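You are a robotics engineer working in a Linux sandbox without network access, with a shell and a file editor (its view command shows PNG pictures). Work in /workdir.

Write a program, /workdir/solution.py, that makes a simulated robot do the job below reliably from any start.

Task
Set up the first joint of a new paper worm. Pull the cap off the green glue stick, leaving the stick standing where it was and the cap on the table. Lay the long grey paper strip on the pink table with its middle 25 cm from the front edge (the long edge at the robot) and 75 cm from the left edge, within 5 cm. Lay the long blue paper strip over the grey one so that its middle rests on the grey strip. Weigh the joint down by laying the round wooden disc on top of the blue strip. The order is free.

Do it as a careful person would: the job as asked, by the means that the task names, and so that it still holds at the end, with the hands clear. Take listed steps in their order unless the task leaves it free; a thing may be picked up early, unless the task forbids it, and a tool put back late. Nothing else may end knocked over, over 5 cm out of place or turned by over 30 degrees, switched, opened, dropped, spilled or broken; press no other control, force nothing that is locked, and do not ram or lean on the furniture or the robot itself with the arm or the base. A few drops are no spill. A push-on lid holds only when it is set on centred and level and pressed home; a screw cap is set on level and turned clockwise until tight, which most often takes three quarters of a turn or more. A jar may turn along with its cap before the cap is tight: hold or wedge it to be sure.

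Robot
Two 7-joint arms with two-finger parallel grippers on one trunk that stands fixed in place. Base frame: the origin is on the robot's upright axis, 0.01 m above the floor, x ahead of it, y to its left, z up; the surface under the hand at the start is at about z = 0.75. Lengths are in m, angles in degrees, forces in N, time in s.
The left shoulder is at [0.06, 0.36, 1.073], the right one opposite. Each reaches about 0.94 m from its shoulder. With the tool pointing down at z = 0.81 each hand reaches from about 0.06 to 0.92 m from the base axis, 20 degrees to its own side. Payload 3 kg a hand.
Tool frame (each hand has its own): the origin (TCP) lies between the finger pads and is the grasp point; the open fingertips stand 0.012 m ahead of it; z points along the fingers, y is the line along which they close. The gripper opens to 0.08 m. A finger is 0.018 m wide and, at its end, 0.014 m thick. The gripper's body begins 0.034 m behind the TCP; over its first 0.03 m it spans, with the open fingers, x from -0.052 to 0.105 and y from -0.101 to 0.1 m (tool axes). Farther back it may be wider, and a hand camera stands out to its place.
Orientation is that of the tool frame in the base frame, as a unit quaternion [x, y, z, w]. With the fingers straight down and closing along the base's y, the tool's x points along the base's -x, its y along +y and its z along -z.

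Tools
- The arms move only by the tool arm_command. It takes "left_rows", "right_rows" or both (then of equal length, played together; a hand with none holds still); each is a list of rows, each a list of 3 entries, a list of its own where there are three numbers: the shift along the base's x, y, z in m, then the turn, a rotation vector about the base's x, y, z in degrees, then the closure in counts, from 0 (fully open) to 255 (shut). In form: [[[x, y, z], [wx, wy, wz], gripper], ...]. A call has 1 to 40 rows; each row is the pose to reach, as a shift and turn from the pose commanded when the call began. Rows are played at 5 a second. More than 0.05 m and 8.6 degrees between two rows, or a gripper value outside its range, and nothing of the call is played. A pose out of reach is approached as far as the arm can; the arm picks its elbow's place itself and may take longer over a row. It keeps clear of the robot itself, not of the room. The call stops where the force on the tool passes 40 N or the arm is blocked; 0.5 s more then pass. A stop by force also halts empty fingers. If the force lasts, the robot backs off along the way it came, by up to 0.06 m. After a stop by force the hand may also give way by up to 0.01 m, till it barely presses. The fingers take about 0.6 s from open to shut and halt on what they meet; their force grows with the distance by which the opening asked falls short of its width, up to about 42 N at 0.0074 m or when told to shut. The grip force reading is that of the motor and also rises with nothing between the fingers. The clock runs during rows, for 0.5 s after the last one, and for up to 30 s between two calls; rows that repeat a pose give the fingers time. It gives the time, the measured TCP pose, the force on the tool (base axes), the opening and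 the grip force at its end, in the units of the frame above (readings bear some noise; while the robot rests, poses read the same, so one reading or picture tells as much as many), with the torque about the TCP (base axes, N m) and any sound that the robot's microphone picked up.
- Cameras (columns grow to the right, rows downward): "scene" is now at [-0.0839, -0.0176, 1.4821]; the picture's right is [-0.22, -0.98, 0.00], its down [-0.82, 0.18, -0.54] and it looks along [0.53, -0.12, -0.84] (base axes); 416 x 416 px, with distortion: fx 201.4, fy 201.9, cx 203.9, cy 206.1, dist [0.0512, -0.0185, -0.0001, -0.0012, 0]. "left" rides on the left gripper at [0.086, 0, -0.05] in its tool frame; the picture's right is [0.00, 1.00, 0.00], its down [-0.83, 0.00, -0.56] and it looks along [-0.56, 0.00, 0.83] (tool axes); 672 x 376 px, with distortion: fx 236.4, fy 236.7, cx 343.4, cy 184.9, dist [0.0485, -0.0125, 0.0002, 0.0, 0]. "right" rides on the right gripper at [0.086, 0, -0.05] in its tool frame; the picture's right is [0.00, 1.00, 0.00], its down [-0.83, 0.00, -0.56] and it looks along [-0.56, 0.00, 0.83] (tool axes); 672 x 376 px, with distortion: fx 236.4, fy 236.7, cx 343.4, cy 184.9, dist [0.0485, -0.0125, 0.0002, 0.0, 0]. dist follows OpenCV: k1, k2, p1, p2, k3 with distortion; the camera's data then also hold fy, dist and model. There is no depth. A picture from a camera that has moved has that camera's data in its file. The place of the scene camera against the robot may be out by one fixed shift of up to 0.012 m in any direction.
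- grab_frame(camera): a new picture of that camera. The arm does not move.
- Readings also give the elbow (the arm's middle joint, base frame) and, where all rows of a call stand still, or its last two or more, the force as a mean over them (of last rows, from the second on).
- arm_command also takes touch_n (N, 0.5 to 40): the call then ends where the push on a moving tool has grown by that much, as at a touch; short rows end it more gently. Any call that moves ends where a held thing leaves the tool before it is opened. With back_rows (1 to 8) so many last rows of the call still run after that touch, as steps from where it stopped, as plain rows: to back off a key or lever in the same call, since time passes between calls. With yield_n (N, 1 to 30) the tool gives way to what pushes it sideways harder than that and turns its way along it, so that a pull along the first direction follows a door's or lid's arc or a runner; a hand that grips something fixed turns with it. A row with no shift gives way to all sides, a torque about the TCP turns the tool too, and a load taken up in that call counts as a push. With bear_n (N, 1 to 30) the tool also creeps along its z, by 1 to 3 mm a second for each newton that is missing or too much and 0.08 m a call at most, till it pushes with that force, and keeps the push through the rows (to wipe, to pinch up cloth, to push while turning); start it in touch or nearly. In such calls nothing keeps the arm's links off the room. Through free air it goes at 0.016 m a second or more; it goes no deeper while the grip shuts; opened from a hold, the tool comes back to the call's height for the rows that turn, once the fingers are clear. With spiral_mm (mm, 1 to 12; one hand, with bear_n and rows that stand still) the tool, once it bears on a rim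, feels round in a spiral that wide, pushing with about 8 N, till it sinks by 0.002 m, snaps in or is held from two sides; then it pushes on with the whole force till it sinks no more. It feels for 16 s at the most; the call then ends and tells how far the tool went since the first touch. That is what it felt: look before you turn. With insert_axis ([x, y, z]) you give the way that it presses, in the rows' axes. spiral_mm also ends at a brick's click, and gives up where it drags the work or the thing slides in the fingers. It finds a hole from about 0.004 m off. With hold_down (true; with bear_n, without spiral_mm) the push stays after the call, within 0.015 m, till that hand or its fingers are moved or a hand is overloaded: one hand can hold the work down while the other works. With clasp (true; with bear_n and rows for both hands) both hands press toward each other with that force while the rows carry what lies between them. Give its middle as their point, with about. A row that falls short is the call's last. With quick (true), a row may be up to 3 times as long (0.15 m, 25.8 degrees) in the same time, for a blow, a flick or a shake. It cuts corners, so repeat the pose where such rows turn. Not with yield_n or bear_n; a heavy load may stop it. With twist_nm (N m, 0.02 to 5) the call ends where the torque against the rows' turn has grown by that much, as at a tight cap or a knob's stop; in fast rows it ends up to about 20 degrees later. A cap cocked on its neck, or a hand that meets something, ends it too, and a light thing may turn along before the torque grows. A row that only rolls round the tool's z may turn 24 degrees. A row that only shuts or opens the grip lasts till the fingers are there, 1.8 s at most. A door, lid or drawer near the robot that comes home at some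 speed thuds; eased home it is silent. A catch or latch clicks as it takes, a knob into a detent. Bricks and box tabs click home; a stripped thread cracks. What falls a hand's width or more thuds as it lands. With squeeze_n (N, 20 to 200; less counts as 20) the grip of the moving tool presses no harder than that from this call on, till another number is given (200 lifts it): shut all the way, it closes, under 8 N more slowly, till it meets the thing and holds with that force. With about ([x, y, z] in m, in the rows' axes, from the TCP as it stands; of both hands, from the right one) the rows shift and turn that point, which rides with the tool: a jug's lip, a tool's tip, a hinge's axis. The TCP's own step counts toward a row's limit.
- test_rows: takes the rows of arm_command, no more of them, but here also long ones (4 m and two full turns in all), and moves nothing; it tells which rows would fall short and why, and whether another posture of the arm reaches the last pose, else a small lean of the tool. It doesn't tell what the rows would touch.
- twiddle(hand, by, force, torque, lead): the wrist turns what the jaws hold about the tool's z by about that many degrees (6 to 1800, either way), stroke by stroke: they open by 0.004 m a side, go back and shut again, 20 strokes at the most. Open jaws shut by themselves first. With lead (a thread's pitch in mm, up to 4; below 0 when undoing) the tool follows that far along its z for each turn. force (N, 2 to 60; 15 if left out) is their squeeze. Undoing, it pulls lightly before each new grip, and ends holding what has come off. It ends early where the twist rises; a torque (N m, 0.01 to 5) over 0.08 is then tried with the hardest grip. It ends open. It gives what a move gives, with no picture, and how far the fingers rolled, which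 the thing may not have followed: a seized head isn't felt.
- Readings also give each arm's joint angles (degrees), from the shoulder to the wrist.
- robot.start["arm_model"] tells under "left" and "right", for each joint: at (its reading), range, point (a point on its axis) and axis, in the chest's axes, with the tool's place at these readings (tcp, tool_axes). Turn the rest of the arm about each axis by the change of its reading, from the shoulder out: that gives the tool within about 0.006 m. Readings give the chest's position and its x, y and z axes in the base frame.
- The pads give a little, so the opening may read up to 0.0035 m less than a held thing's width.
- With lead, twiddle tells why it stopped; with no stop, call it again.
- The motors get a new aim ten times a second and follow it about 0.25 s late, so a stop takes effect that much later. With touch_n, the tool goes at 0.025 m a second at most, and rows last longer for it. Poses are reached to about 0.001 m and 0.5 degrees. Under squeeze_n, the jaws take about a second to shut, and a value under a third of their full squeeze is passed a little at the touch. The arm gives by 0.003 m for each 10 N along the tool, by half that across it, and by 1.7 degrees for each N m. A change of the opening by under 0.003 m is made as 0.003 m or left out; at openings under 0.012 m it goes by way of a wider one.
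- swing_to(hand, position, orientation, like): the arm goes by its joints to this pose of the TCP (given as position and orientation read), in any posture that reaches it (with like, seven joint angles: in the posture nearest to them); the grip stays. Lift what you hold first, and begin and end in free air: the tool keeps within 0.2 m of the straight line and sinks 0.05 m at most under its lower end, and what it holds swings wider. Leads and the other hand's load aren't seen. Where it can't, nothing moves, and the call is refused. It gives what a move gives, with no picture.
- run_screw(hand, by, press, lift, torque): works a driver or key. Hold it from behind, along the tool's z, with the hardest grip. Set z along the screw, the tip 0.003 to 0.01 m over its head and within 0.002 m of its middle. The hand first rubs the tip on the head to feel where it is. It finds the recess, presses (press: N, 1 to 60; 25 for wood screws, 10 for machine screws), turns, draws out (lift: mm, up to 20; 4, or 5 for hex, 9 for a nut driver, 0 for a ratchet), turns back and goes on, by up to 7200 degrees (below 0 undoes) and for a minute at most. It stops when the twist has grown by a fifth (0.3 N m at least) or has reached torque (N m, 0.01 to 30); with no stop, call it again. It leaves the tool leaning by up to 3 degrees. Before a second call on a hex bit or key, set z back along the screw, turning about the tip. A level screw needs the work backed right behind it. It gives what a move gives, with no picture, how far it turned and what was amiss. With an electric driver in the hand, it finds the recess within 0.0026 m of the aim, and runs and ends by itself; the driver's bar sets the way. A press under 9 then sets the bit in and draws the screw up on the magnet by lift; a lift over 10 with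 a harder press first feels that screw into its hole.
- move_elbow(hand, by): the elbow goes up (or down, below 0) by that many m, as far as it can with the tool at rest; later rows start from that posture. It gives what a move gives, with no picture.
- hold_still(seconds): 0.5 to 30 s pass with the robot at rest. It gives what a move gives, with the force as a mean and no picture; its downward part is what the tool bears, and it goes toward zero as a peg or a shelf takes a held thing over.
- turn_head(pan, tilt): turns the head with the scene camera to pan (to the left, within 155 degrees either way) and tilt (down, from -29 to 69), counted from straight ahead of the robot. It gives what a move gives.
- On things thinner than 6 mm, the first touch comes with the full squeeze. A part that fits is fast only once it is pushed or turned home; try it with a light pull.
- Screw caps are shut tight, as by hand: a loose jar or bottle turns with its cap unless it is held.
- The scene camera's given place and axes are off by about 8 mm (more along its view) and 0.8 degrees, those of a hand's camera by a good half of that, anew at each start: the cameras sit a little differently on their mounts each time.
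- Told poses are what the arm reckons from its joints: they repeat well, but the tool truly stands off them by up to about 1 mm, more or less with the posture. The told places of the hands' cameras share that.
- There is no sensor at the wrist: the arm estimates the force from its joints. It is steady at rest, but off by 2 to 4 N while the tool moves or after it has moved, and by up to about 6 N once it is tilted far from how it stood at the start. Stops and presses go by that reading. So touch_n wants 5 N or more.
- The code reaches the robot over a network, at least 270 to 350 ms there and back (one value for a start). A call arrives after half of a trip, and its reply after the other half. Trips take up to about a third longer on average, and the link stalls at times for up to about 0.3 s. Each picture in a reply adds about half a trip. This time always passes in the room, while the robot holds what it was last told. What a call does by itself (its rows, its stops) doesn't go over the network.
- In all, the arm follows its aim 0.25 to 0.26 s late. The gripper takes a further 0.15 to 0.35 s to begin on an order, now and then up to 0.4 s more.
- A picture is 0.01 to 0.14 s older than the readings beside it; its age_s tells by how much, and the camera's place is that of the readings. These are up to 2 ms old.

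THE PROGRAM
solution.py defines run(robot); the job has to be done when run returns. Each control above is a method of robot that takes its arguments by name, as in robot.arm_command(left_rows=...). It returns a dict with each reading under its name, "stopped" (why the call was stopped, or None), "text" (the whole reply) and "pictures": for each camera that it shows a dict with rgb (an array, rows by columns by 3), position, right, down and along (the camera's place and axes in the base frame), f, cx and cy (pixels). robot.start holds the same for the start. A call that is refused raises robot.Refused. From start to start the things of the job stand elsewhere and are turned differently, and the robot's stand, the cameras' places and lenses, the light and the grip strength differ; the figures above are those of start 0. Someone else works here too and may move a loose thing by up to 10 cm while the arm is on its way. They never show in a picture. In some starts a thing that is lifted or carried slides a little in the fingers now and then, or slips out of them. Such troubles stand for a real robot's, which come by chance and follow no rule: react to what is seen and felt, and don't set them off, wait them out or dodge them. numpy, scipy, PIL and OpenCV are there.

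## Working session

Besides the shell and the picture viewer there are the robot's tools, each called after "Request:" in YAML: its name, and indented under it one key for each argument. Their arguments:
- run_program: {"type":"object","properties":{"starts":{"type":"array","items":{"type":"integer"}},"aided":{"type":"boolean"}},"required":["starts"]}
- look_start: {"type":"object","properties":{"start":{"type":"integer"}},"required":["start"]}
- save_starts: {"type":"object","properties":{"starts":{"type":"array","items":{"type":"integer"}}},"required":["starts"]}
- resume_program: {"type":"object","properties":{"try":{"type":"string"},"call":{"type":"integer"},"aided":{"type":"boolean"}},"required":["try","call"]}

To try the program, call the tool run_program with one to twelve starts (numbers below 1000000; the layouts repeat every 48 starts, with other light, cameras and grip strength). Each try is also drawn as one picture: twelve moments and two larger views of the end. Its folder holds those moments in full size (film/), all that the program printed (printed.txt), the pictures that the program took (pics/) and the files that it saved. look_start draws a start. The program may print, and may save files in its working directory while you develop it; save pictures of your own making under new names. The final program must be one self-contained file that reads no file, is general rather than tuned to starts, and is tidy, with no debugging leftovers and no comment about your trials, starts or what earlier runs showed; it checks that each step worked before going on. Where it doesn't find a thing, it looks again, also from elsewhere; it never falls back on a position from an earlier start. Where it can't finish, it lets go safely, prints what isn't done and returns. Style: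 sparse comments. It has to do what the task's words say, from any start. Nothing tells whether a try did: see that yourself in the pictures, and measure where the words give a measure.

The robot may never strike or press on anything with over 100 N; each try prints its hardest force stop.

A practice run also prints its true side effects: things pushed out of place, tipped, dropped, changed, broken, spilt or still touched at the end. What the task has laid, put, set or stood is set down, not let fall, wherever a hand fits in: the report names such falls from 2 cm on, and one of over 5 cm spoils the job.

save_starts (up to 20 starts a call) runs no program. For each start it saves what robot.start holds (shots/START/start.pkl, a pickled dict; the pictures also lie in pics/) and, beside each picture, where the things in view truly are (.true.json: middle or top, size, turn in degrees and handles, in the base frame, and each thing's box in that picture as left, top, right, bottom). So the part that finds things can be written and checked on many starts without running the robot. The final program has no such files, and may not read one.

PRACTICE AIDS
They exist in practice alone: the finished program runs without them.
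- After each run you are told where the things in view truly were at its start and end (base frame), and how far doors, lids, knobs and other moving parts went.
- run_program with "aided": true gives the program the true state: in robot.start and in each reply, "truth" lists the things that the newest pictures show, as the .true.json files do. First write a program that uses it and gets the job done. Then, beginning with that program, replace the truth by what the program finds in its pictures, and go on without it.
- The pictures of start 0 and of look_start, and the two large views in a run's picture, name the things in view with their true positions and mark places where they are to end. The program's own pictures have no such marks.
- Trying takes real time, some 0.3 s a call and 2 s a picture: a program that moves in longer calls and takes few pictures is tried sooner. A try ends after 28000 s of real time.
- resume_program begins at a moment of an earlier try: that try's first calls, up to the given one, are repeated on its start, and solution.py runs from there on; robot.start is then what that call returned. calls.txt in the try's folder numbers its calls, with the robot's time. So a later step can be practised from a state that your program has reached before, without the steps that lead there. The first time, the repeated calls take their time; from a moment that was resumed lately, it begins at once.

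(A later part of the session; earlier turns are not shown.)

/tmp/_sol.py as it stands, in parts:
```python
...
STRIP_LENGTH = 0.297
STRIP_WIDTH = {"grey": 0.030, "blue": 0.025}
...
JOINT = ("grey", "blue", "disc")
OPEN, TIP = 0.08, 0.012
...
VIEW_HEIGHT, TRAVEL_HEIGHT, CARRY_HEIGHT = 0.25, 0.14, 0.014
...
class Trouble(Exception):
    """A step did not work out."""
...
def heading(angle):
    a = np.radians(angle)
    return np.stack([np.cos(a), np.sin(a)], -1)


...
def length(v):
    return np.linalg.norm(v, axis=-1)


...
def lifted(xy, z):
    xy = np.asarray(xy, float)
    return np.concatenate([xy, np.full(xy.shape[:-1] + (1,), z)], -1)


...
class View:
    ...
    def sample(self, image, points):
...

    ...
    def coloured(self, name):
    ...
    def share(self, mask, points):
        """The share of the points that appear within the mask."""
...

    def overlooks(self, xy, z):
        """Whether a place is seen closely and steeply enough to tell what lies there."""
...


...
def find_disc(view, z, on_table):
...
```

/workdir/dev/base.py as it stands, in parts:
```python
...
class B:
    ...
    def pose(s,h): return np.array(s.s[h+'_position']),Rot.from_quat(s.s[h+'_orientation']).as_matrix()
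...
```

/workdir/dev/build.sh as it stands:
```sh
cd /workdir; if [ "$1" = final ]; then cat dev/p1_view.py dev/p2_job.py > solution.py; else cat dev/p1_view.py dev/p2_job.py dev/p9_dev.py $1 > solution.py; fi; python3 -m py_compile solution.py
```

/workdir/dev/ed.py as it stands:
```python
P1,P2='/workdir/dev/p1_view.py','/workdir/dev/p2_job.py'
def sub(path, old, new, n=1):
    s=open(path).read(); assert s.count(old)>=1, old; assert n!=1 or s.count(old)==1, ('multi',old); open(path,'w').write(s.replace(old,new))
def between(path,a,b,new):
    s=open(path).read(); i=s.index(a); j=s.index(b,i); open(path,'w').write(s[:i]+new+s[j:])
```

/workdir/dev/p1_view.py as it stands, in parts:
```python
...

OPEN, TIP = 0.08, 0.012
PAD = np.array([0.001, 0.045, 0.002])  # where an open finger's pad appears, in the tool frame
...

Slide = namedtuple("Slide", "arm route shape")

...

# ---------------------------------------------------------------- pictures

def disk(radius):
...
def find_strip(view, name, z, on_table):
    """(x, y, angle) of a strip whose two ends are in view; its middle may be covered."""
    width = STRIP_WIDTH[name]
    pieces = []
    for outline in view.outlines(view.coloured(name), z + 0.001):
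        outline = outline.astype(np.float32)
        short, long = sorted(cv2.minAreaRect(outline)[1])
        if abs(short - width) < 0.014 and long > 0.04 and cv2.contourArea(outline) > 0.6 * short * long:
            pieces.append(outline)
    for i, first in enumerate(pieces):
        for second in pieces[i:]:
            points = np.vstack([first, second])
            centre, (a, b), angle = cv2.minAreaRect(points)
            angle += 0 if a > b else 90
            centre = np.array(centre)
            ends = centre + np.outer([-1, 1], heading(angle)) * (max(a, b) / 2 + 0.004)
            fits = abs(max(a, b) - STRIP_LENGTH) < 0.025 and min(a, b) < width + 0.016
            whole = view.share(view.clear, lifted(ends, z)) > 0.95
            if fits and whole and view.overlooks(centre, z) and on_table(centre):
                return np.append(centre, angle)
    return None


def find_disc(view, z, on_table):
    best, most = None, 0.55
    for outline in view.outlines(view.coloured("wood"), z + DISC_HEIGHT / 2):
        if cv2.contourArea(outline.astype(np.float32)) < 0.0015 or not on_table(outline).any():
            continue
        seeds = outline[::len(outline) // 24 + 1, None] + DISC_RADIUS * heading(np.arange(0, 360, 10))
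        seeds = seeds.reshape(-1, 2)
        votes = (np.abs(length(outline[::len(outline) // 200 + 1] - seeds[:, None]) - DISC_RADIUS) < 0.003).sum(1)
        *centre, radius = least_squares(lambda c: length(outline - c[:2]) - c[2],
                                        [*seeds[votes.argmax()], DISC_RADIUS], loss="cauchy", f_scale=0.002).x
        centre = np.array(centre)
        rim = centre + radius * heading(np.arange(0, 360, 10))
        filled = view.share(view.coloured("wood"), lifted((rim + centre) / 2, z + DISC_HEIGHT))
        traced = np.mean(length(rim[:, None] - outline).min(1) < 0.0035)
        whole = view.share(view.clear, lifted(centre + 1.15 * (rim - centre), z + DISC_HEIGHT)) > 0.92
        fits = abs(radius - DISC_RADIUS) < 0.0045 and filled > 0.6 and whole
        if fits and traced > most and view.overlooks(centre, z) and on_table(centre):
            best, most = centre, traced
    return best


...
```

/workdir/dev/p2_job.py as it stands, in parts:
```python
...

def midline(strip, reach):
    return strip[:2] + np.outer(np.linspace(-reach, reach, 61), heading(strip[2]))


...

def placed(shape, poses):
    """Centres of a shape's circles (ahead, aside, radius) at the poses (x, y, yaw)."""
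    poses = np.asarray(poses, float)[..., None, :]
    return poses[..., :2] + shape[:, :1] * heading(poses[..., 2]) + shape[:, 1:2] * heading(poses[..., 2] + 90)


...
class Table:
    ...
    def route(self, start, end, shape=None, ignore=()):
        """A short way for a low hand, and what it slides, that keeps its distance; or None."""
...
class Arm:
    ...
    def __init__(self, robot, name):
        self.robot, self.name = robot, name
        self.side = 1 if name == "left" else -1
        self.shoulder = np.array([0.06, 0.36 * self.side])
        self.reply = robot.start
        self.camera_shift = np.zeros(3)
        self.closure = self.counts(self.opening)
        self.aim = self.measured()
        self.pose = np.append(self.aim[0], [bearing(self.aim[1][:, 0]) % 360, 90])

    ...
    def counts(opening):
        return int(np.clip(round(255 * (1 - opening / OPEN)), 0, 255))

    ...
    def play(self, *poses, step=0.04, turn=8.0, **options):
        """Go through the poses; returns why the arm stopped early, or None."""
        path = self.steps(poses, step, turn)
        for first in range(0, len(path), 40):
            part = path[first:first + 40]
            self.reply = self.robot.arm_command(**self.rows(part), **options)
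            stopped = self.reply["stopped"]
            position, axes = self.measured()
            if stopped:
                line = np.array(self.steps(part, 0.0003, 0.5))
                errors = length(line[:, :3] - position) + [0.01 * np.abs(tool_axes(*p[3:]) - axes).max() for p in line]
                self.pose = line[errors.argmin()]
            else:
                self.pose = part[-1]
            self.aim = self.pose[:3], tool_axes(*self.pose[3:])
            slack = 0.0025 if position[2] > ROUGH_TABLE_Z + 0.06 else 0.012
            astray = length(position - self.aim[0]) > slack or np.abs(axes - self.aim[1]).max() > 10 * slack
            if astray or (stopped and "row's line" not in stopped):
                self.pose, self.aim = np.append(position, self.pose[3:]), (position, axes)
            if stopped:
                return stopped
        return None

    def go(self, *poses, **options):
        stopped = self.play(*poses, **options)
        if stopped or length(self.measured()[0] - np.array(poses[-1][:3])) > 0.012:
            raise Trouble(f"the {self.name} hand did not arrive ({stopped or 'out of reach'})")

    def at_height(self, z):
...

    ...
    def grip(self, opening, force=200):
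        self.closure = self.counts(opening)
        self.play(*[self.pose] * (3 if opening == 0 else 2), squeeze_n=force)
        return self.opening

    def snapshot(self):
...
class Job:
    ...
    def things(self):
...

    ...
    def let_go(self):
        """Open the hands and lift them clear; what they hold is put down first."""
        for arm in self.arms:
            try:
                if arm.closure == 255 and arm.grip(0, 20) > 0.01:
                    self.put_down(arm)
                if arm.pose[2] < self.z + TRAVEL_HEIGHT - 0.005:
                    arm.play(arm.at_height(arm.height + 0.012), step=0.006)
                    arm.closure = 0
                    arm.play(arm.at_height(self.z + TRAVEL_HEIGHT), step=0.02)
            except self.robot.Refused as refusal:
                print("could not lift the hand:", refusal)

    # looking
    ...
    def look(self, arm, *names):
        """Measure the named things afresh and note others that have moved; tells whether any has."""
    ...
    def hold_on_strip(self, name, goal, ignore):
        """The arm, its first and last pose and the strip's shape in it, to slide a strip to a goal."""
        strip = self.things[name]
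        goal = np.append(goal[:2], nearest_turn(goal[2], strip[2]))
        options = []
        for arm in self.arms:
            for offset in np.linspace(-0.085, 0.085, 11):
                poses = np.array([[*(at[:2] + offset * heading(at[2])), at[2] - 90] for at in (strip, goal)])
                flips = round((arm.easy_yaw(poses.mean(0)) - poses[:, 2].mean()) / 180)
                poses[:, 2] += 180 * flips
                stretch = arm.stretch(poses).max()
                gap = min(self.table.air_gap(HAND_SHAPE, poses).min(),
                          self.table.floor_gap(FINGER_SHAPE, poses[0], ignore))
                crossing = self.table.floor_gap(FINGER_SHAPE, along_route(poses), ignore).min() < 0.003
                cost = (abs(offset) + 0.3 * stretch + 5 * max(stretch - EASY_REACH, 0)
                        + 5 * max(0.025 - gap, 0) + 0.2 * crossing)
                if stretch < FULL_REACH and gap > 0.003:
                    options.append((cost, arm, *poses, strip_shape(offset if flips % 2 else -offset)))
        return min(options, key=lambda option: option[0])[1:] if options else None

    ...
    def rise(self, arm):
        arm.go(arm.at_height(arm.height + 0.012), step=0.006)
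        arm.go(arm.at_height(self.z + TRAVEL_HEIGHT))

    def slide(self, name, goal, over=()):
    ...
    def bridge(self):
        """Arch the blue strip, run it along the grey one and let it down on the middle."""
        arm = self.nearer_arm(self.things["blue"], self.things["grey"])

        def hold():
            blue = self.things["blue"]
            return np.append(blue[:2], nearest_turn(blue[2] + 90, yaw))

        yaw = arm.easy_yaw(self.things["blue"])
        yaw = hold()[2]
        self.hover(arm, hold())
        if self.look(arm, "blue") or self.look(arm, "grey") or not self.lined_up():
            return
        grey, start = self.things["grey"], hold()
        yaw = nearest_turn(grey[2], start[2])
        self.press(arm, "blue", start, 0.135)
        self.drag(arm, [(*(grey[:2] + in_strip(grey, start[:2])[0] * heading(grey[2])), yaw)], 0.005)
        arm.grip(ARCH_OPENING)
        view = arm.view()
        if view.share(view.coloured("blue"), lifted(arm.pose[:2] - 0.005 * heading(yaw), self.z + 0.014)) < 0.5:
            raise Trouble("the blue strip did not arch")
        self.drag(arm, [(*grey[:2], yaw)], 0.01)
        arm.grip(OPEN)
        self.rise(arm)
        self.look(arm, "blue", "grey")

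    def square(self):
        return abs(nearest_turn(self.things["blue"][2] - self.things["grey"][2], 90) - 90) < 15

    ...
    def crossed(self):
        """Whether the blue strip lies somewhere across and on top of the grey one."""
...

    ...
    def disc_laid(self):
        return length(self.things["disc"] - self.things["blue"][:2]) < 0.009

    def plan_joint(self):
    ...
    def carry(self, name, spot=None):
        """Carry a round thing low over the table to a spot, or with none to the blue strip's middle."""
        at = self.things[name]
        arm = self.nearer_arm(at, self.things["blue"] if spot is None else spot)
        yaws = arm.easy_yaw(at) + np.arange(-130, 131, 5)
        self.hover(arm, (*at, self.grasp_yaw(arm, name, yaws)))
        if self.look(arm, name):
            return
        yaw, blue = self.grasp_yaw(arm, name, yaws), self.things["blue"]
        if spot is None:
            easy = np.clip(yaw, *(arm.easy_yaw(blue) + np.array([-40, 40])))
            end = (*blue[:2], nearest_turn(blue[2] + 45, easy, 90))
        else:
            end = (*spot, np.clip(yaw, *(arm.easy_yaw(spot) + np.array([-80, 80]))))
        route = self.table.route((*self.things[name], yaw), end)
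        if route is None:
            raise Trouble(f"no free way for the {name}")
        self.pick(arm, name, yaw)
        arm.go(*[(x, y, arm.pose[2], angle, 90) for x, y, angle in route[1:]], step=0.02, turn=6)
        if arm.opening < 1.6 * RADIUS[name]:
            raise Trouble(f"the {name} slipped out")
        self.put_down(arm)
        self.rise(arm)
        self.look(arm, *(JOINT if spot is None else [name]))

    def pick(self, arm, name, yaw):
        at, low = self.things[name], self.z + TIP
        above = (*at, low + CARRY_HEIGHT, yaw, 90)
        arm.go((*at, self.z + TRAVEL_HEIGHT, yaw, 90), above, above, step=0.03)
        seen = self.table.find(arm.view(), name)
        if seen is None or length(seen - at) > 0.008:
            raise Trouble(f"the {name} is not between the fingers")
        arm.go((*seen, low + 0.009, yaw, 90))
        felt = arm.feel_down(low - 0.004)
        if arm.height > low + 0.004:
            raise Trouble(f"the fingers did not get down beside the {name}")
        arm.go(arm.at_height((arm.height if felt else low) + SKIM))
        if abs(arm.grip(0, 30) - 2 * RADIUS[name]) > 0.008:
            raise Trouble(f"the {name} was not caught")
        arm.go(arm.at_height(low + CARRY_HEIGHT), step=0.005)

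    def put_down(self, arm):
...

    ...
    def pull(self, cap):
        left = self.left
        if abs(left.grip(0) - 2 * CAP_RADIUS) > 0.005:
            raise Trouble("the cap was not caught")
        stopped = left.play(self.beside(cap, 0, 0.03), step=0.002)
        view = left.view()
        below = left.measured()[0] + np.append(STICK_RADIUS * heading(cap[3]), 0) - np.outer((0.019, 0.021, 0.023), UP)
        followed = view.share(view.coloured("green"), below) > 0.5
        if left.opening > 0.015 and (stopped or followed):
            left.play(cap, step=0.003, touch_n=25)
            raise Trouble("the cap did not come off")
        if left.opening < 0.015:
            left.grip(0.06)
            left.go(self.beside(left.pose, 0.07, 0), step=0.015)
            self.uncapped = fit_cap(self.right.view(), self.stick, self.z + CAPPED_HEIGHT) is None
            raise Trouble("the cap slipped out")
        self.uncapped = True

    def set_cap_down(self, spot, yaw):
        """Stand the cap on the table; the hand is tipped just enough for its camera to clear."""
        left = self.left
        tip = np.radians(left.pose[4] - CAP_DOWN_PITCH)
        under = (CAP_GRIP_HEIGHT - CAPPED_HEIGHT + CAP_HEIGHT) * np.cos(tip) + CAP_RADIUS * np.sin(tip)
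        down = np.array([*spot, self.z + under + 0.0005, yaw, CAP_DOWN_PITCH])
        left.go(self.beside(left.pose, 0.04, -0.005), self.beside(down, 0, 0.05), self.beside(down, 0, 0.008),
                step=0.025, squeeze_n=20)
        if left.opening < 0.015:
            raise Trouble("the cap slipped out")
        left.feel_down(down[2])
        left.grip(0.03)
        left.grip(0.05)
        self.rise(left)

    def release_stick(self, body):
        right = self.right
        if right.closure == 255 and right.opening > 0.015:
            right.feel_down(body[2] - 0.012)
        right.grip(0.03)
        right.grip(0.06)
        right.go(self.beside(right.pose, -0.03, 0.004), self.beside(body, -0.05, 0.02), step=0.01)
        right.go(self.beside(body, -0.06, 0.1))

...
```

View /workdir/v/b.png

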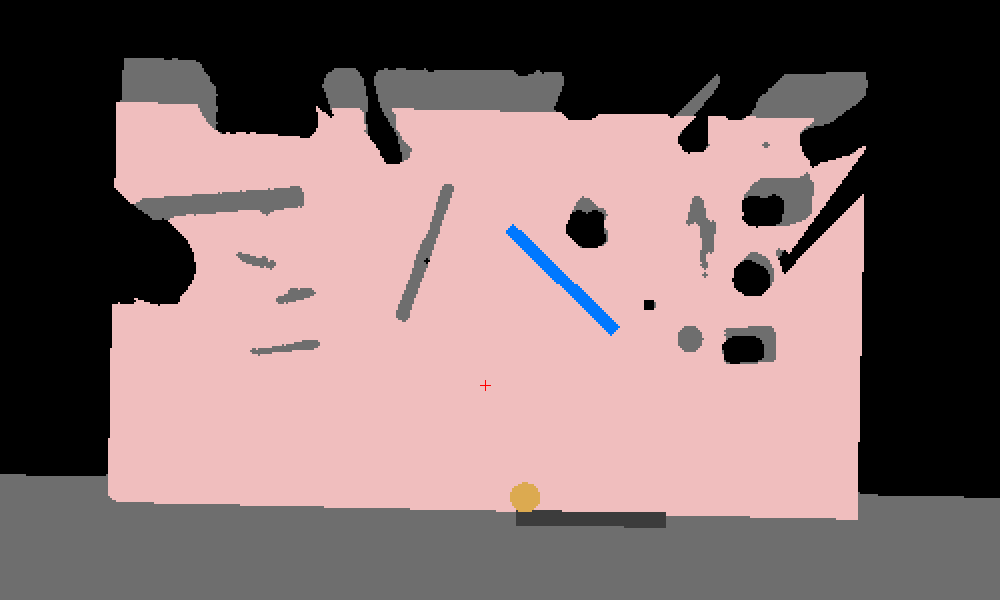

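View /workdir/v/a.png

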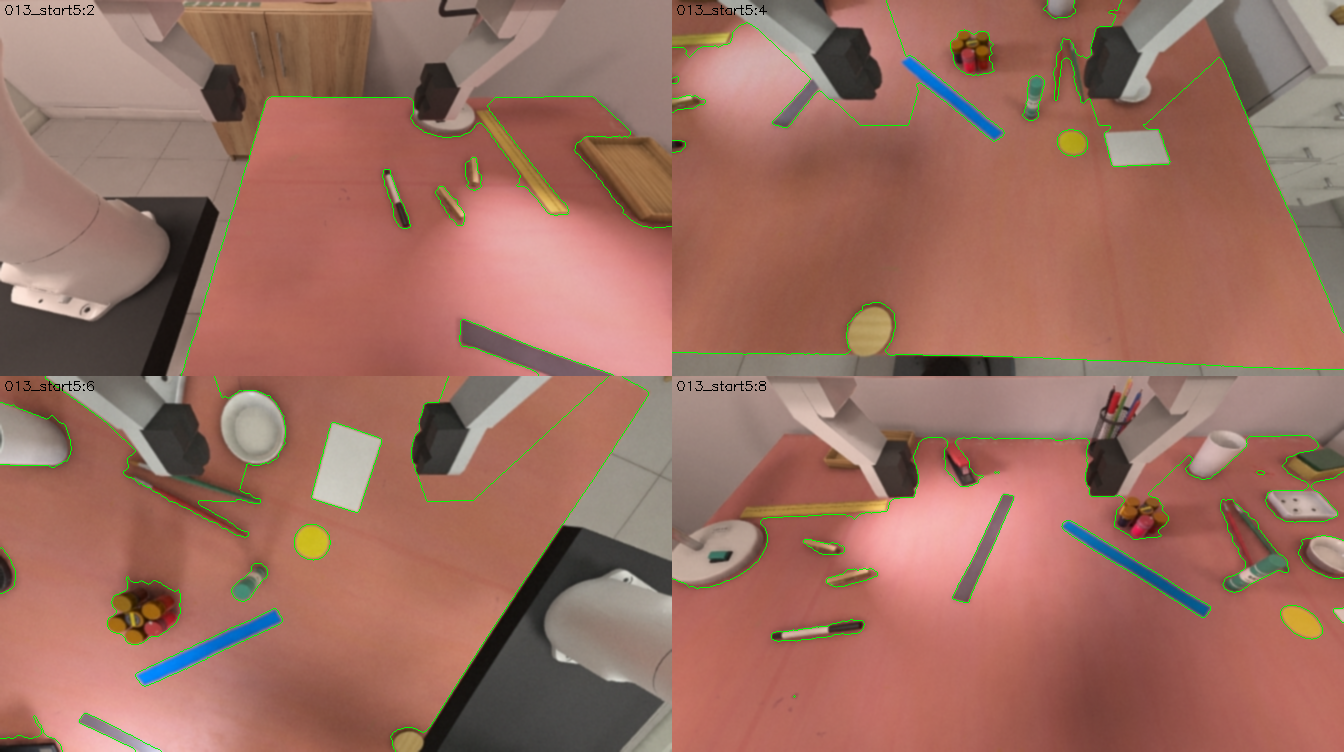

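```bash
cd /workdir && python3 - <<'EOF'
import sys,re; sys.path.insert(0,'dev')
from ed import *
between(P2,"def midline(strip, reach):","def placed(","")
sub(P1,"""# ---------------------------------------------------------------- pictures
""",'''def midline(strip, reach, aside=0.0):
    return strip[:2] + aside * heading(strip[2] + 90) + np.outer(np.linspace(-reach, reach, 61), heading(strip[2]))


def in_strip(strip, xy):
    """Coordinates along and across a strip (x, y, angle), from its middle."""
    return (xy - strip[:2]) @ heading(strip[2]), (xy - strip[:2]) @ heading(strip[2] + 90)


def crossing(first, second):
    normals = heading(np.array([first[2], second[2]]) + 90)
    return np.linalg.solve(normals, [normals[0] @ first[:2], normals[1] @ second[:2]])


# ---------------------------------------------------------------- pictures
''')
between(P1,"            angle += 0 if a > b else 90\n","def find_disc(",'''            if abs(max(a, b) - STRIP_LENGTH) > 0.025 or min(a, b) > width + 0.016:
                continue
            strip = np.array([*centre, angle if a > b else angle + 90])
            whole = view.share(view.clear, lifted(midline(strip, max(a, b) / 2 + 0.004)[[0, -1]], z)) > 0.95
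            flanks = min(view.share(view.table, lifted(midline(strip, 0.14, aside), z)) for aside in (-0.03, 0.03))
            if whole and flanks > 0.35 and view.overlooks(strip[:2], z) and on_table(strip[:2]):
                return strip
    return None


def recentre(view, name, strip, z):
    """The strip shifted sideways to where parts of it are seen in full width; or None."""
    asides = np.arange(-0.03, 0.0305, 0.001)
    seen = view.sample(view.coloured(name), lifted([midline(strip, 0.11, aside) for aside in asides], z + 0.001))
    whole = seen[:, np.abs(seen.sum(0) * 0.001 - STRIP_WIDTH[name]) < 0.004]
    if whole.shape[1] < 4:
        return None
    return strip + np.append(np.median(asides @ whole / whole.sum(0)) * heading(strip[2] + 90), 0)


''')
sub(P2,"""                crossing = self.table""","""                blocked = self.table""")
sub(P2,"0.2 * crossing)","0.2 * blocked)")
sub(P2,"""        return length(self.things["disc"] - self.things["blue"][:2]) < 0.009
""","""        grey, blue, disc = (self.things[name] for name in JOINT)
        return self.crossed() and length(disc - crossing(grey, blue)) < 0.008
""")
between(P2,"        self.pick(arm, name, yaw)\n","    def pick(",'''        self.pick(arm, name, yaw)
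        height = self.z + TIP + CARRY_HEIGHT
        try:
            arm.go(arm.at_height(height), step=0.005)
            arm.go(*[(x, y, height, angle, 90) for x, y, angle in route[1:]], step=0.02, turn=6)
            if spot is None:
                self.centre_on_joint(arm)
            self.put_down(arm)
        except Slipped:
            print(f"the {name} slipped out")
        self.rise(arm)
        self.look(arm, name)
        if spot is None and self.disc_laid():
            self.look(arm, *JOINT)

    def centre_on_joint(self, arm):
        view = arm.view()
        seen = {name: recentre(view, name, self.things[name], self.z) for name in STRIP_WIDTH}
        self.things.update({name: strip for name, strip in seen.items() if strip is not None})
        arm.go((*crossing(self.things["grey"], self.things["blue"]), *arm.pose[2:]))

''')
sub(P2,"""            raise Trouble(f"the {name} was not caught")
        arm.go(arm.at_height(low + CARRY_HEIGHT), step=0.005)
""","""            raise Trouble(f"the {name} was not caught")
""")
sub(P1,'''Slide = namedtuple''','''class Slipped(Trouble):
    """A held thing left the fingers."""


Slide = namedtuple''')
sub(P2,"""        stopped = self.play(*poses, **options)
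        if stopped or""","""        stopped = self.play(*poses, **options)
        if self.closure == SHUT and not self.holding:
            raise Slipped(f"the {self.name} hand lost its hold")
        if stopped or""")
sub(P2,"""            stopped = self.reply["stopped"]
""","""            stopped = self.reply["stopped"]
            self.holding &= self.opening > 0.015 and "left the tool" not in (stopped or "")
""")
sub(P2,"""        self.play(*[self.pose] * (3 if opening == 0 else 2), squeeze_n=force)
        return self.opening
""","""        self.play(*[self.pose] * (5 if opening == 0 else 2), squeeze_n=force)
        self.holding = opening == 0 and self.opening > 0.015
        return self.opening
""")
sub(P2,"        self.closure = self.counts(self.opening)\n","        self.closure, self.holding = self.counts(self.opening), False\n")
sub(P2,"round(255 * (1 - opening / OPEN)), 0, 255)","round(SHUT * (1 - opening / OPEN)), 0, SHUT)")
sub(P1,"OPEN, TIP = 0.08, 0.012","OPEN, SHUT, TIP = 0.08, 255, 0.012")
sub(P2,"if arm.closure == 255 and arm.grip(0, 20) > 0.01:","if arm.holding:")
sub(P2,"if right.closure == 255 and right.opening > 0.015:","if right.holding:")
sub(P2,"""                    arm.play(arm.at_height(arm.height + 0.012), step=0.006)
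                    arm.closure = 0
                    arm.play(arm.at_height(self.z + TRAVEL_HEIGHT), step=0.02)
            except self.robot.Refused as refusal:
                print("could not lift the hand:", refusal)
""","""                    self.rise(arm)
            except (Trouble, self.robot.Refused) as trouble:
                print("could not lift the hand:", trouble)
            arm.closure = 0
""")
sub(P2,"""        arm.go(arm.at_height(arm.height + 0.012), step=0.006)
        arm.go(arm.at_height(self.z + TRAVEL_HEIGHT))
""","""        arm.play(arm.at_height(arm.height + 0.012), step=0.006)
        arm.closure = 0
        arm.go(arm.at_height(self.z + TRAVEL_HEIGHT), step=0.03)
""")
sub(P2,"""                step=0.025, squeeze_n=20)
        if left.opening < 0.015:
            raise Trouble("the cap slipped out")
""","""                step=0.025, squeeze_n=20)
""")
sub(P2,"if left.opening > 0.015 and (stopped or followed):","if left.holding and (stopped or followed):")
sub(P2,"        if left.opening < 0.015:\n            left.grip(0.06)","        if not left.holding:\n            left.grip(0.06)")
EOF
sh dev/build.sh; python3 dev/pe.py runs/012_start* | grep -E '[0-9]{3}\.[0-9] |^[0-9]';  python3 dev/pe.py runs/013_start* | grep -E '[0-9]{2}\.[0-9]|^[0-9]'; sed -n '/# the glue stick/,/# the whole/p' dev/p2_job.py
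```

```text
265 [3.  6.5 8.7]
292 [2.9 5.5 8.3]
    # the glue stick

    def stick_poses(self, yaw, lean):
        """Poses that hold the body (right hand) and the cap (left hand) from opposite sides."""
        body = np.array([*(self.stick - 0.002 * heading(yaw)), self.z + 0.048, yaw, 20])
        cap = np.array([*self.stick, self.z + CAP_GRIP_HEIGHT, yaw, 90 + lean])
        return body, cap

    @staticmethod
    def beside(pose, away, up):
        return pose + [*(away * heading(pose[3])), up, 0, 0]

    def plan_pull(self):
        for lean in (45, 52):
            for yaw in (110, 100, 120, 90, 130, 80, 140, 70):
                body, cap = self.stick_poses(yaw, lean)
                if (self.table.air_gap(PULL_SHAPE, (*self.stick, yaw)) > 0.005
                        and self.right.reaches(self.beside(body, -0.06, 0.1), self.beside(body, -0.05, 0.02), body)
                        and self.left.reaches(self.beside(cap, 0.06, 0.07), self.beside(cap, -0.005, 0))):
                    return yaw, lean
        raise Trouble("the glue stick is not within reach of both hands")

    def cap_spot(self, yaw):
        spots = self.table.spots(self.stick + 0.075 * heading(yaw), yaw)
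        good = ((self.table.floor_gap(CAP_SHAPE, spots) > 0.012) & (self.table.air_gap(LEANING_SHAPE, spots) > 0.012)
                & ((spots[:, :2] - self.stick) @ heading(yaw) > 0.06) & (self.left.stretch(spots) < FULL_REACH + 0.04))
        if not good.any():
            raise Trouble("no place for the cap")
        return spots[good][0, :2]

    def sight_stick(self, within=0.02):
        seen = fit_cap(self.right.view(), self.stick, self.z + CAPPED_HEIGHT)
        if seen is None or length(seen - self.stick) > within:
            raise Trouble("the capped glue stick is not where it was")
        self.stick = seen

    def uncap(self):
        left, right = self.arms
        if self.table.stick is None:
            raise Trouble("the glue stick is missing")
        self.stick = self.table.stick
        for arm in self.arms:
            self.park(arm)
        yaw, lean = self.plan_pull()
        spot = self.cap_spot(yaw)
        left.closure = right.closure = Arm.counts(0.06)
        for away, up in ((-0.06, 0.1), (-0.045, 0.02)):
            pose = self.beside(self.stick_poses(yaw, lean)[0], away, up)
            right.go(pose, pose, step=0.03)
            self.sight_stick()
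        body, cap = self.stick_poses(yaw, lean)
        try:
            right.go(self.beside(body, -0.03, 0), body, step=0.008)
            self.sight_stick(0.008)
            if abs(right.grip(0) - 2 * STICK_RADIUS) > 0.005:
                raise Trouble("the glue stick was not caught")
            left.go(self.beside(cap, 0.07, 0.07), self.beside(cap, 0.04, 0))
            left.go(cap, step=0.008)
            self.pull(cap)
            self.set_cap_down(spot, yaw)
        finally:
            if length(left.pose[:2] - self.stick) < 0.06:
                if not self.uncapped:
                    left.grip(0.06)
                left.play(self.beside(left.pose, 0.07, 0), step=0.015)
            self.release_stick(body)

    def pull(self, cap):
        left = self.left
        if abs(left.grip(0) - 2 * CAP_RADIUS) > 0.005:
            raise Trouble("the cap was not caught")
        stopped = left.play(self.beside(cap, 0, 0.03), step=0.002)
        view = left.view()
        below = left.measured()[0] + np.append(STICK_RADIUS * heading(cap[3]), 0) - np.outer((0.019, 0.021, 0.023), UP)
        followed = view.share(view.coloured("green"), below) > 0.5
        if left.holding and (stopped or followed):
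            left.play(cap, step=0.003, touch_n=25)
            raise Trouble("the cap did not come off")
        if not left.holding:
            left.grip(0.06)
            left.go(self.beside(left.pose, 0.07, 0), step=0.015)
            self.uncapped = fit_cap(self.right.view(), self.stick, self.z + CAPPED_HEIGHT) is None
            raise Trouble("the cap slipped out")
        self.uncapped = True

    def set_cap_down(self, spot, yaw):
        """Stand the cap on the table; the hand is tipped just enough for its camera to clear."""
        left = self.left
        tip = np.radians(left.pose[4] - CAP_DOWN_PITCH)
        under = (CAP_GRIP_HEIGHT - CAPPED_HEIGHT + CAP_HEIGHT) * np.cos(tip) + CAP_RADIUS * np.sin(tip)
        down = np.array([*spot, self.z + under + 0.0005, yaw, CAP_DOWN_PITCH])
        left.go(self.beside(left.pose, 0.04, -0.005), self.beside(down, 0, 0.05), self.beside(down, 0, 0.008),
                step=0.025, squeeze_n=20)
        left.feel_down(down[2])
        left.grip(0.03)
        left.grip(0.05)
        self.rise(left)

    def release_stick(self, body):
        right = self.right
        if right.holding:
            right.feel_down(body[2] - 0.012)
        right.grip(0.03)
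        right.grip(0.06)
        right.go(self.beside(right.pose, -0.03, 0.004), self.beside(body, -0.05, 0.02), step=0.01)
        right.go(self.beside(body, -0.06, 0.1))

    # the whole
```

```bash
cd /workdir && python3 - <<'EOF'
import sys,re; sys.path.insert(0,'dev')
from ed import *
sub(P2,"""            self.put_down(arm)
        except Slipped:
            print(f"the {name} slipped out")
        self.rise(arm)
        self.look(arm, name)
        if spot is None and self.disc_laid():
            self.look(arm, *JOINT)
""","""            self.put_down(arm)
            changed = JOINT if spot is None else [name]
        except Slipped:
            print(f"the {name} slipped out")
            changed = [name]
        self.rise(arm)
        self.look(arm, *changed)
""")
EOF
sh dev/build.sh
```

```text
(no output)
```

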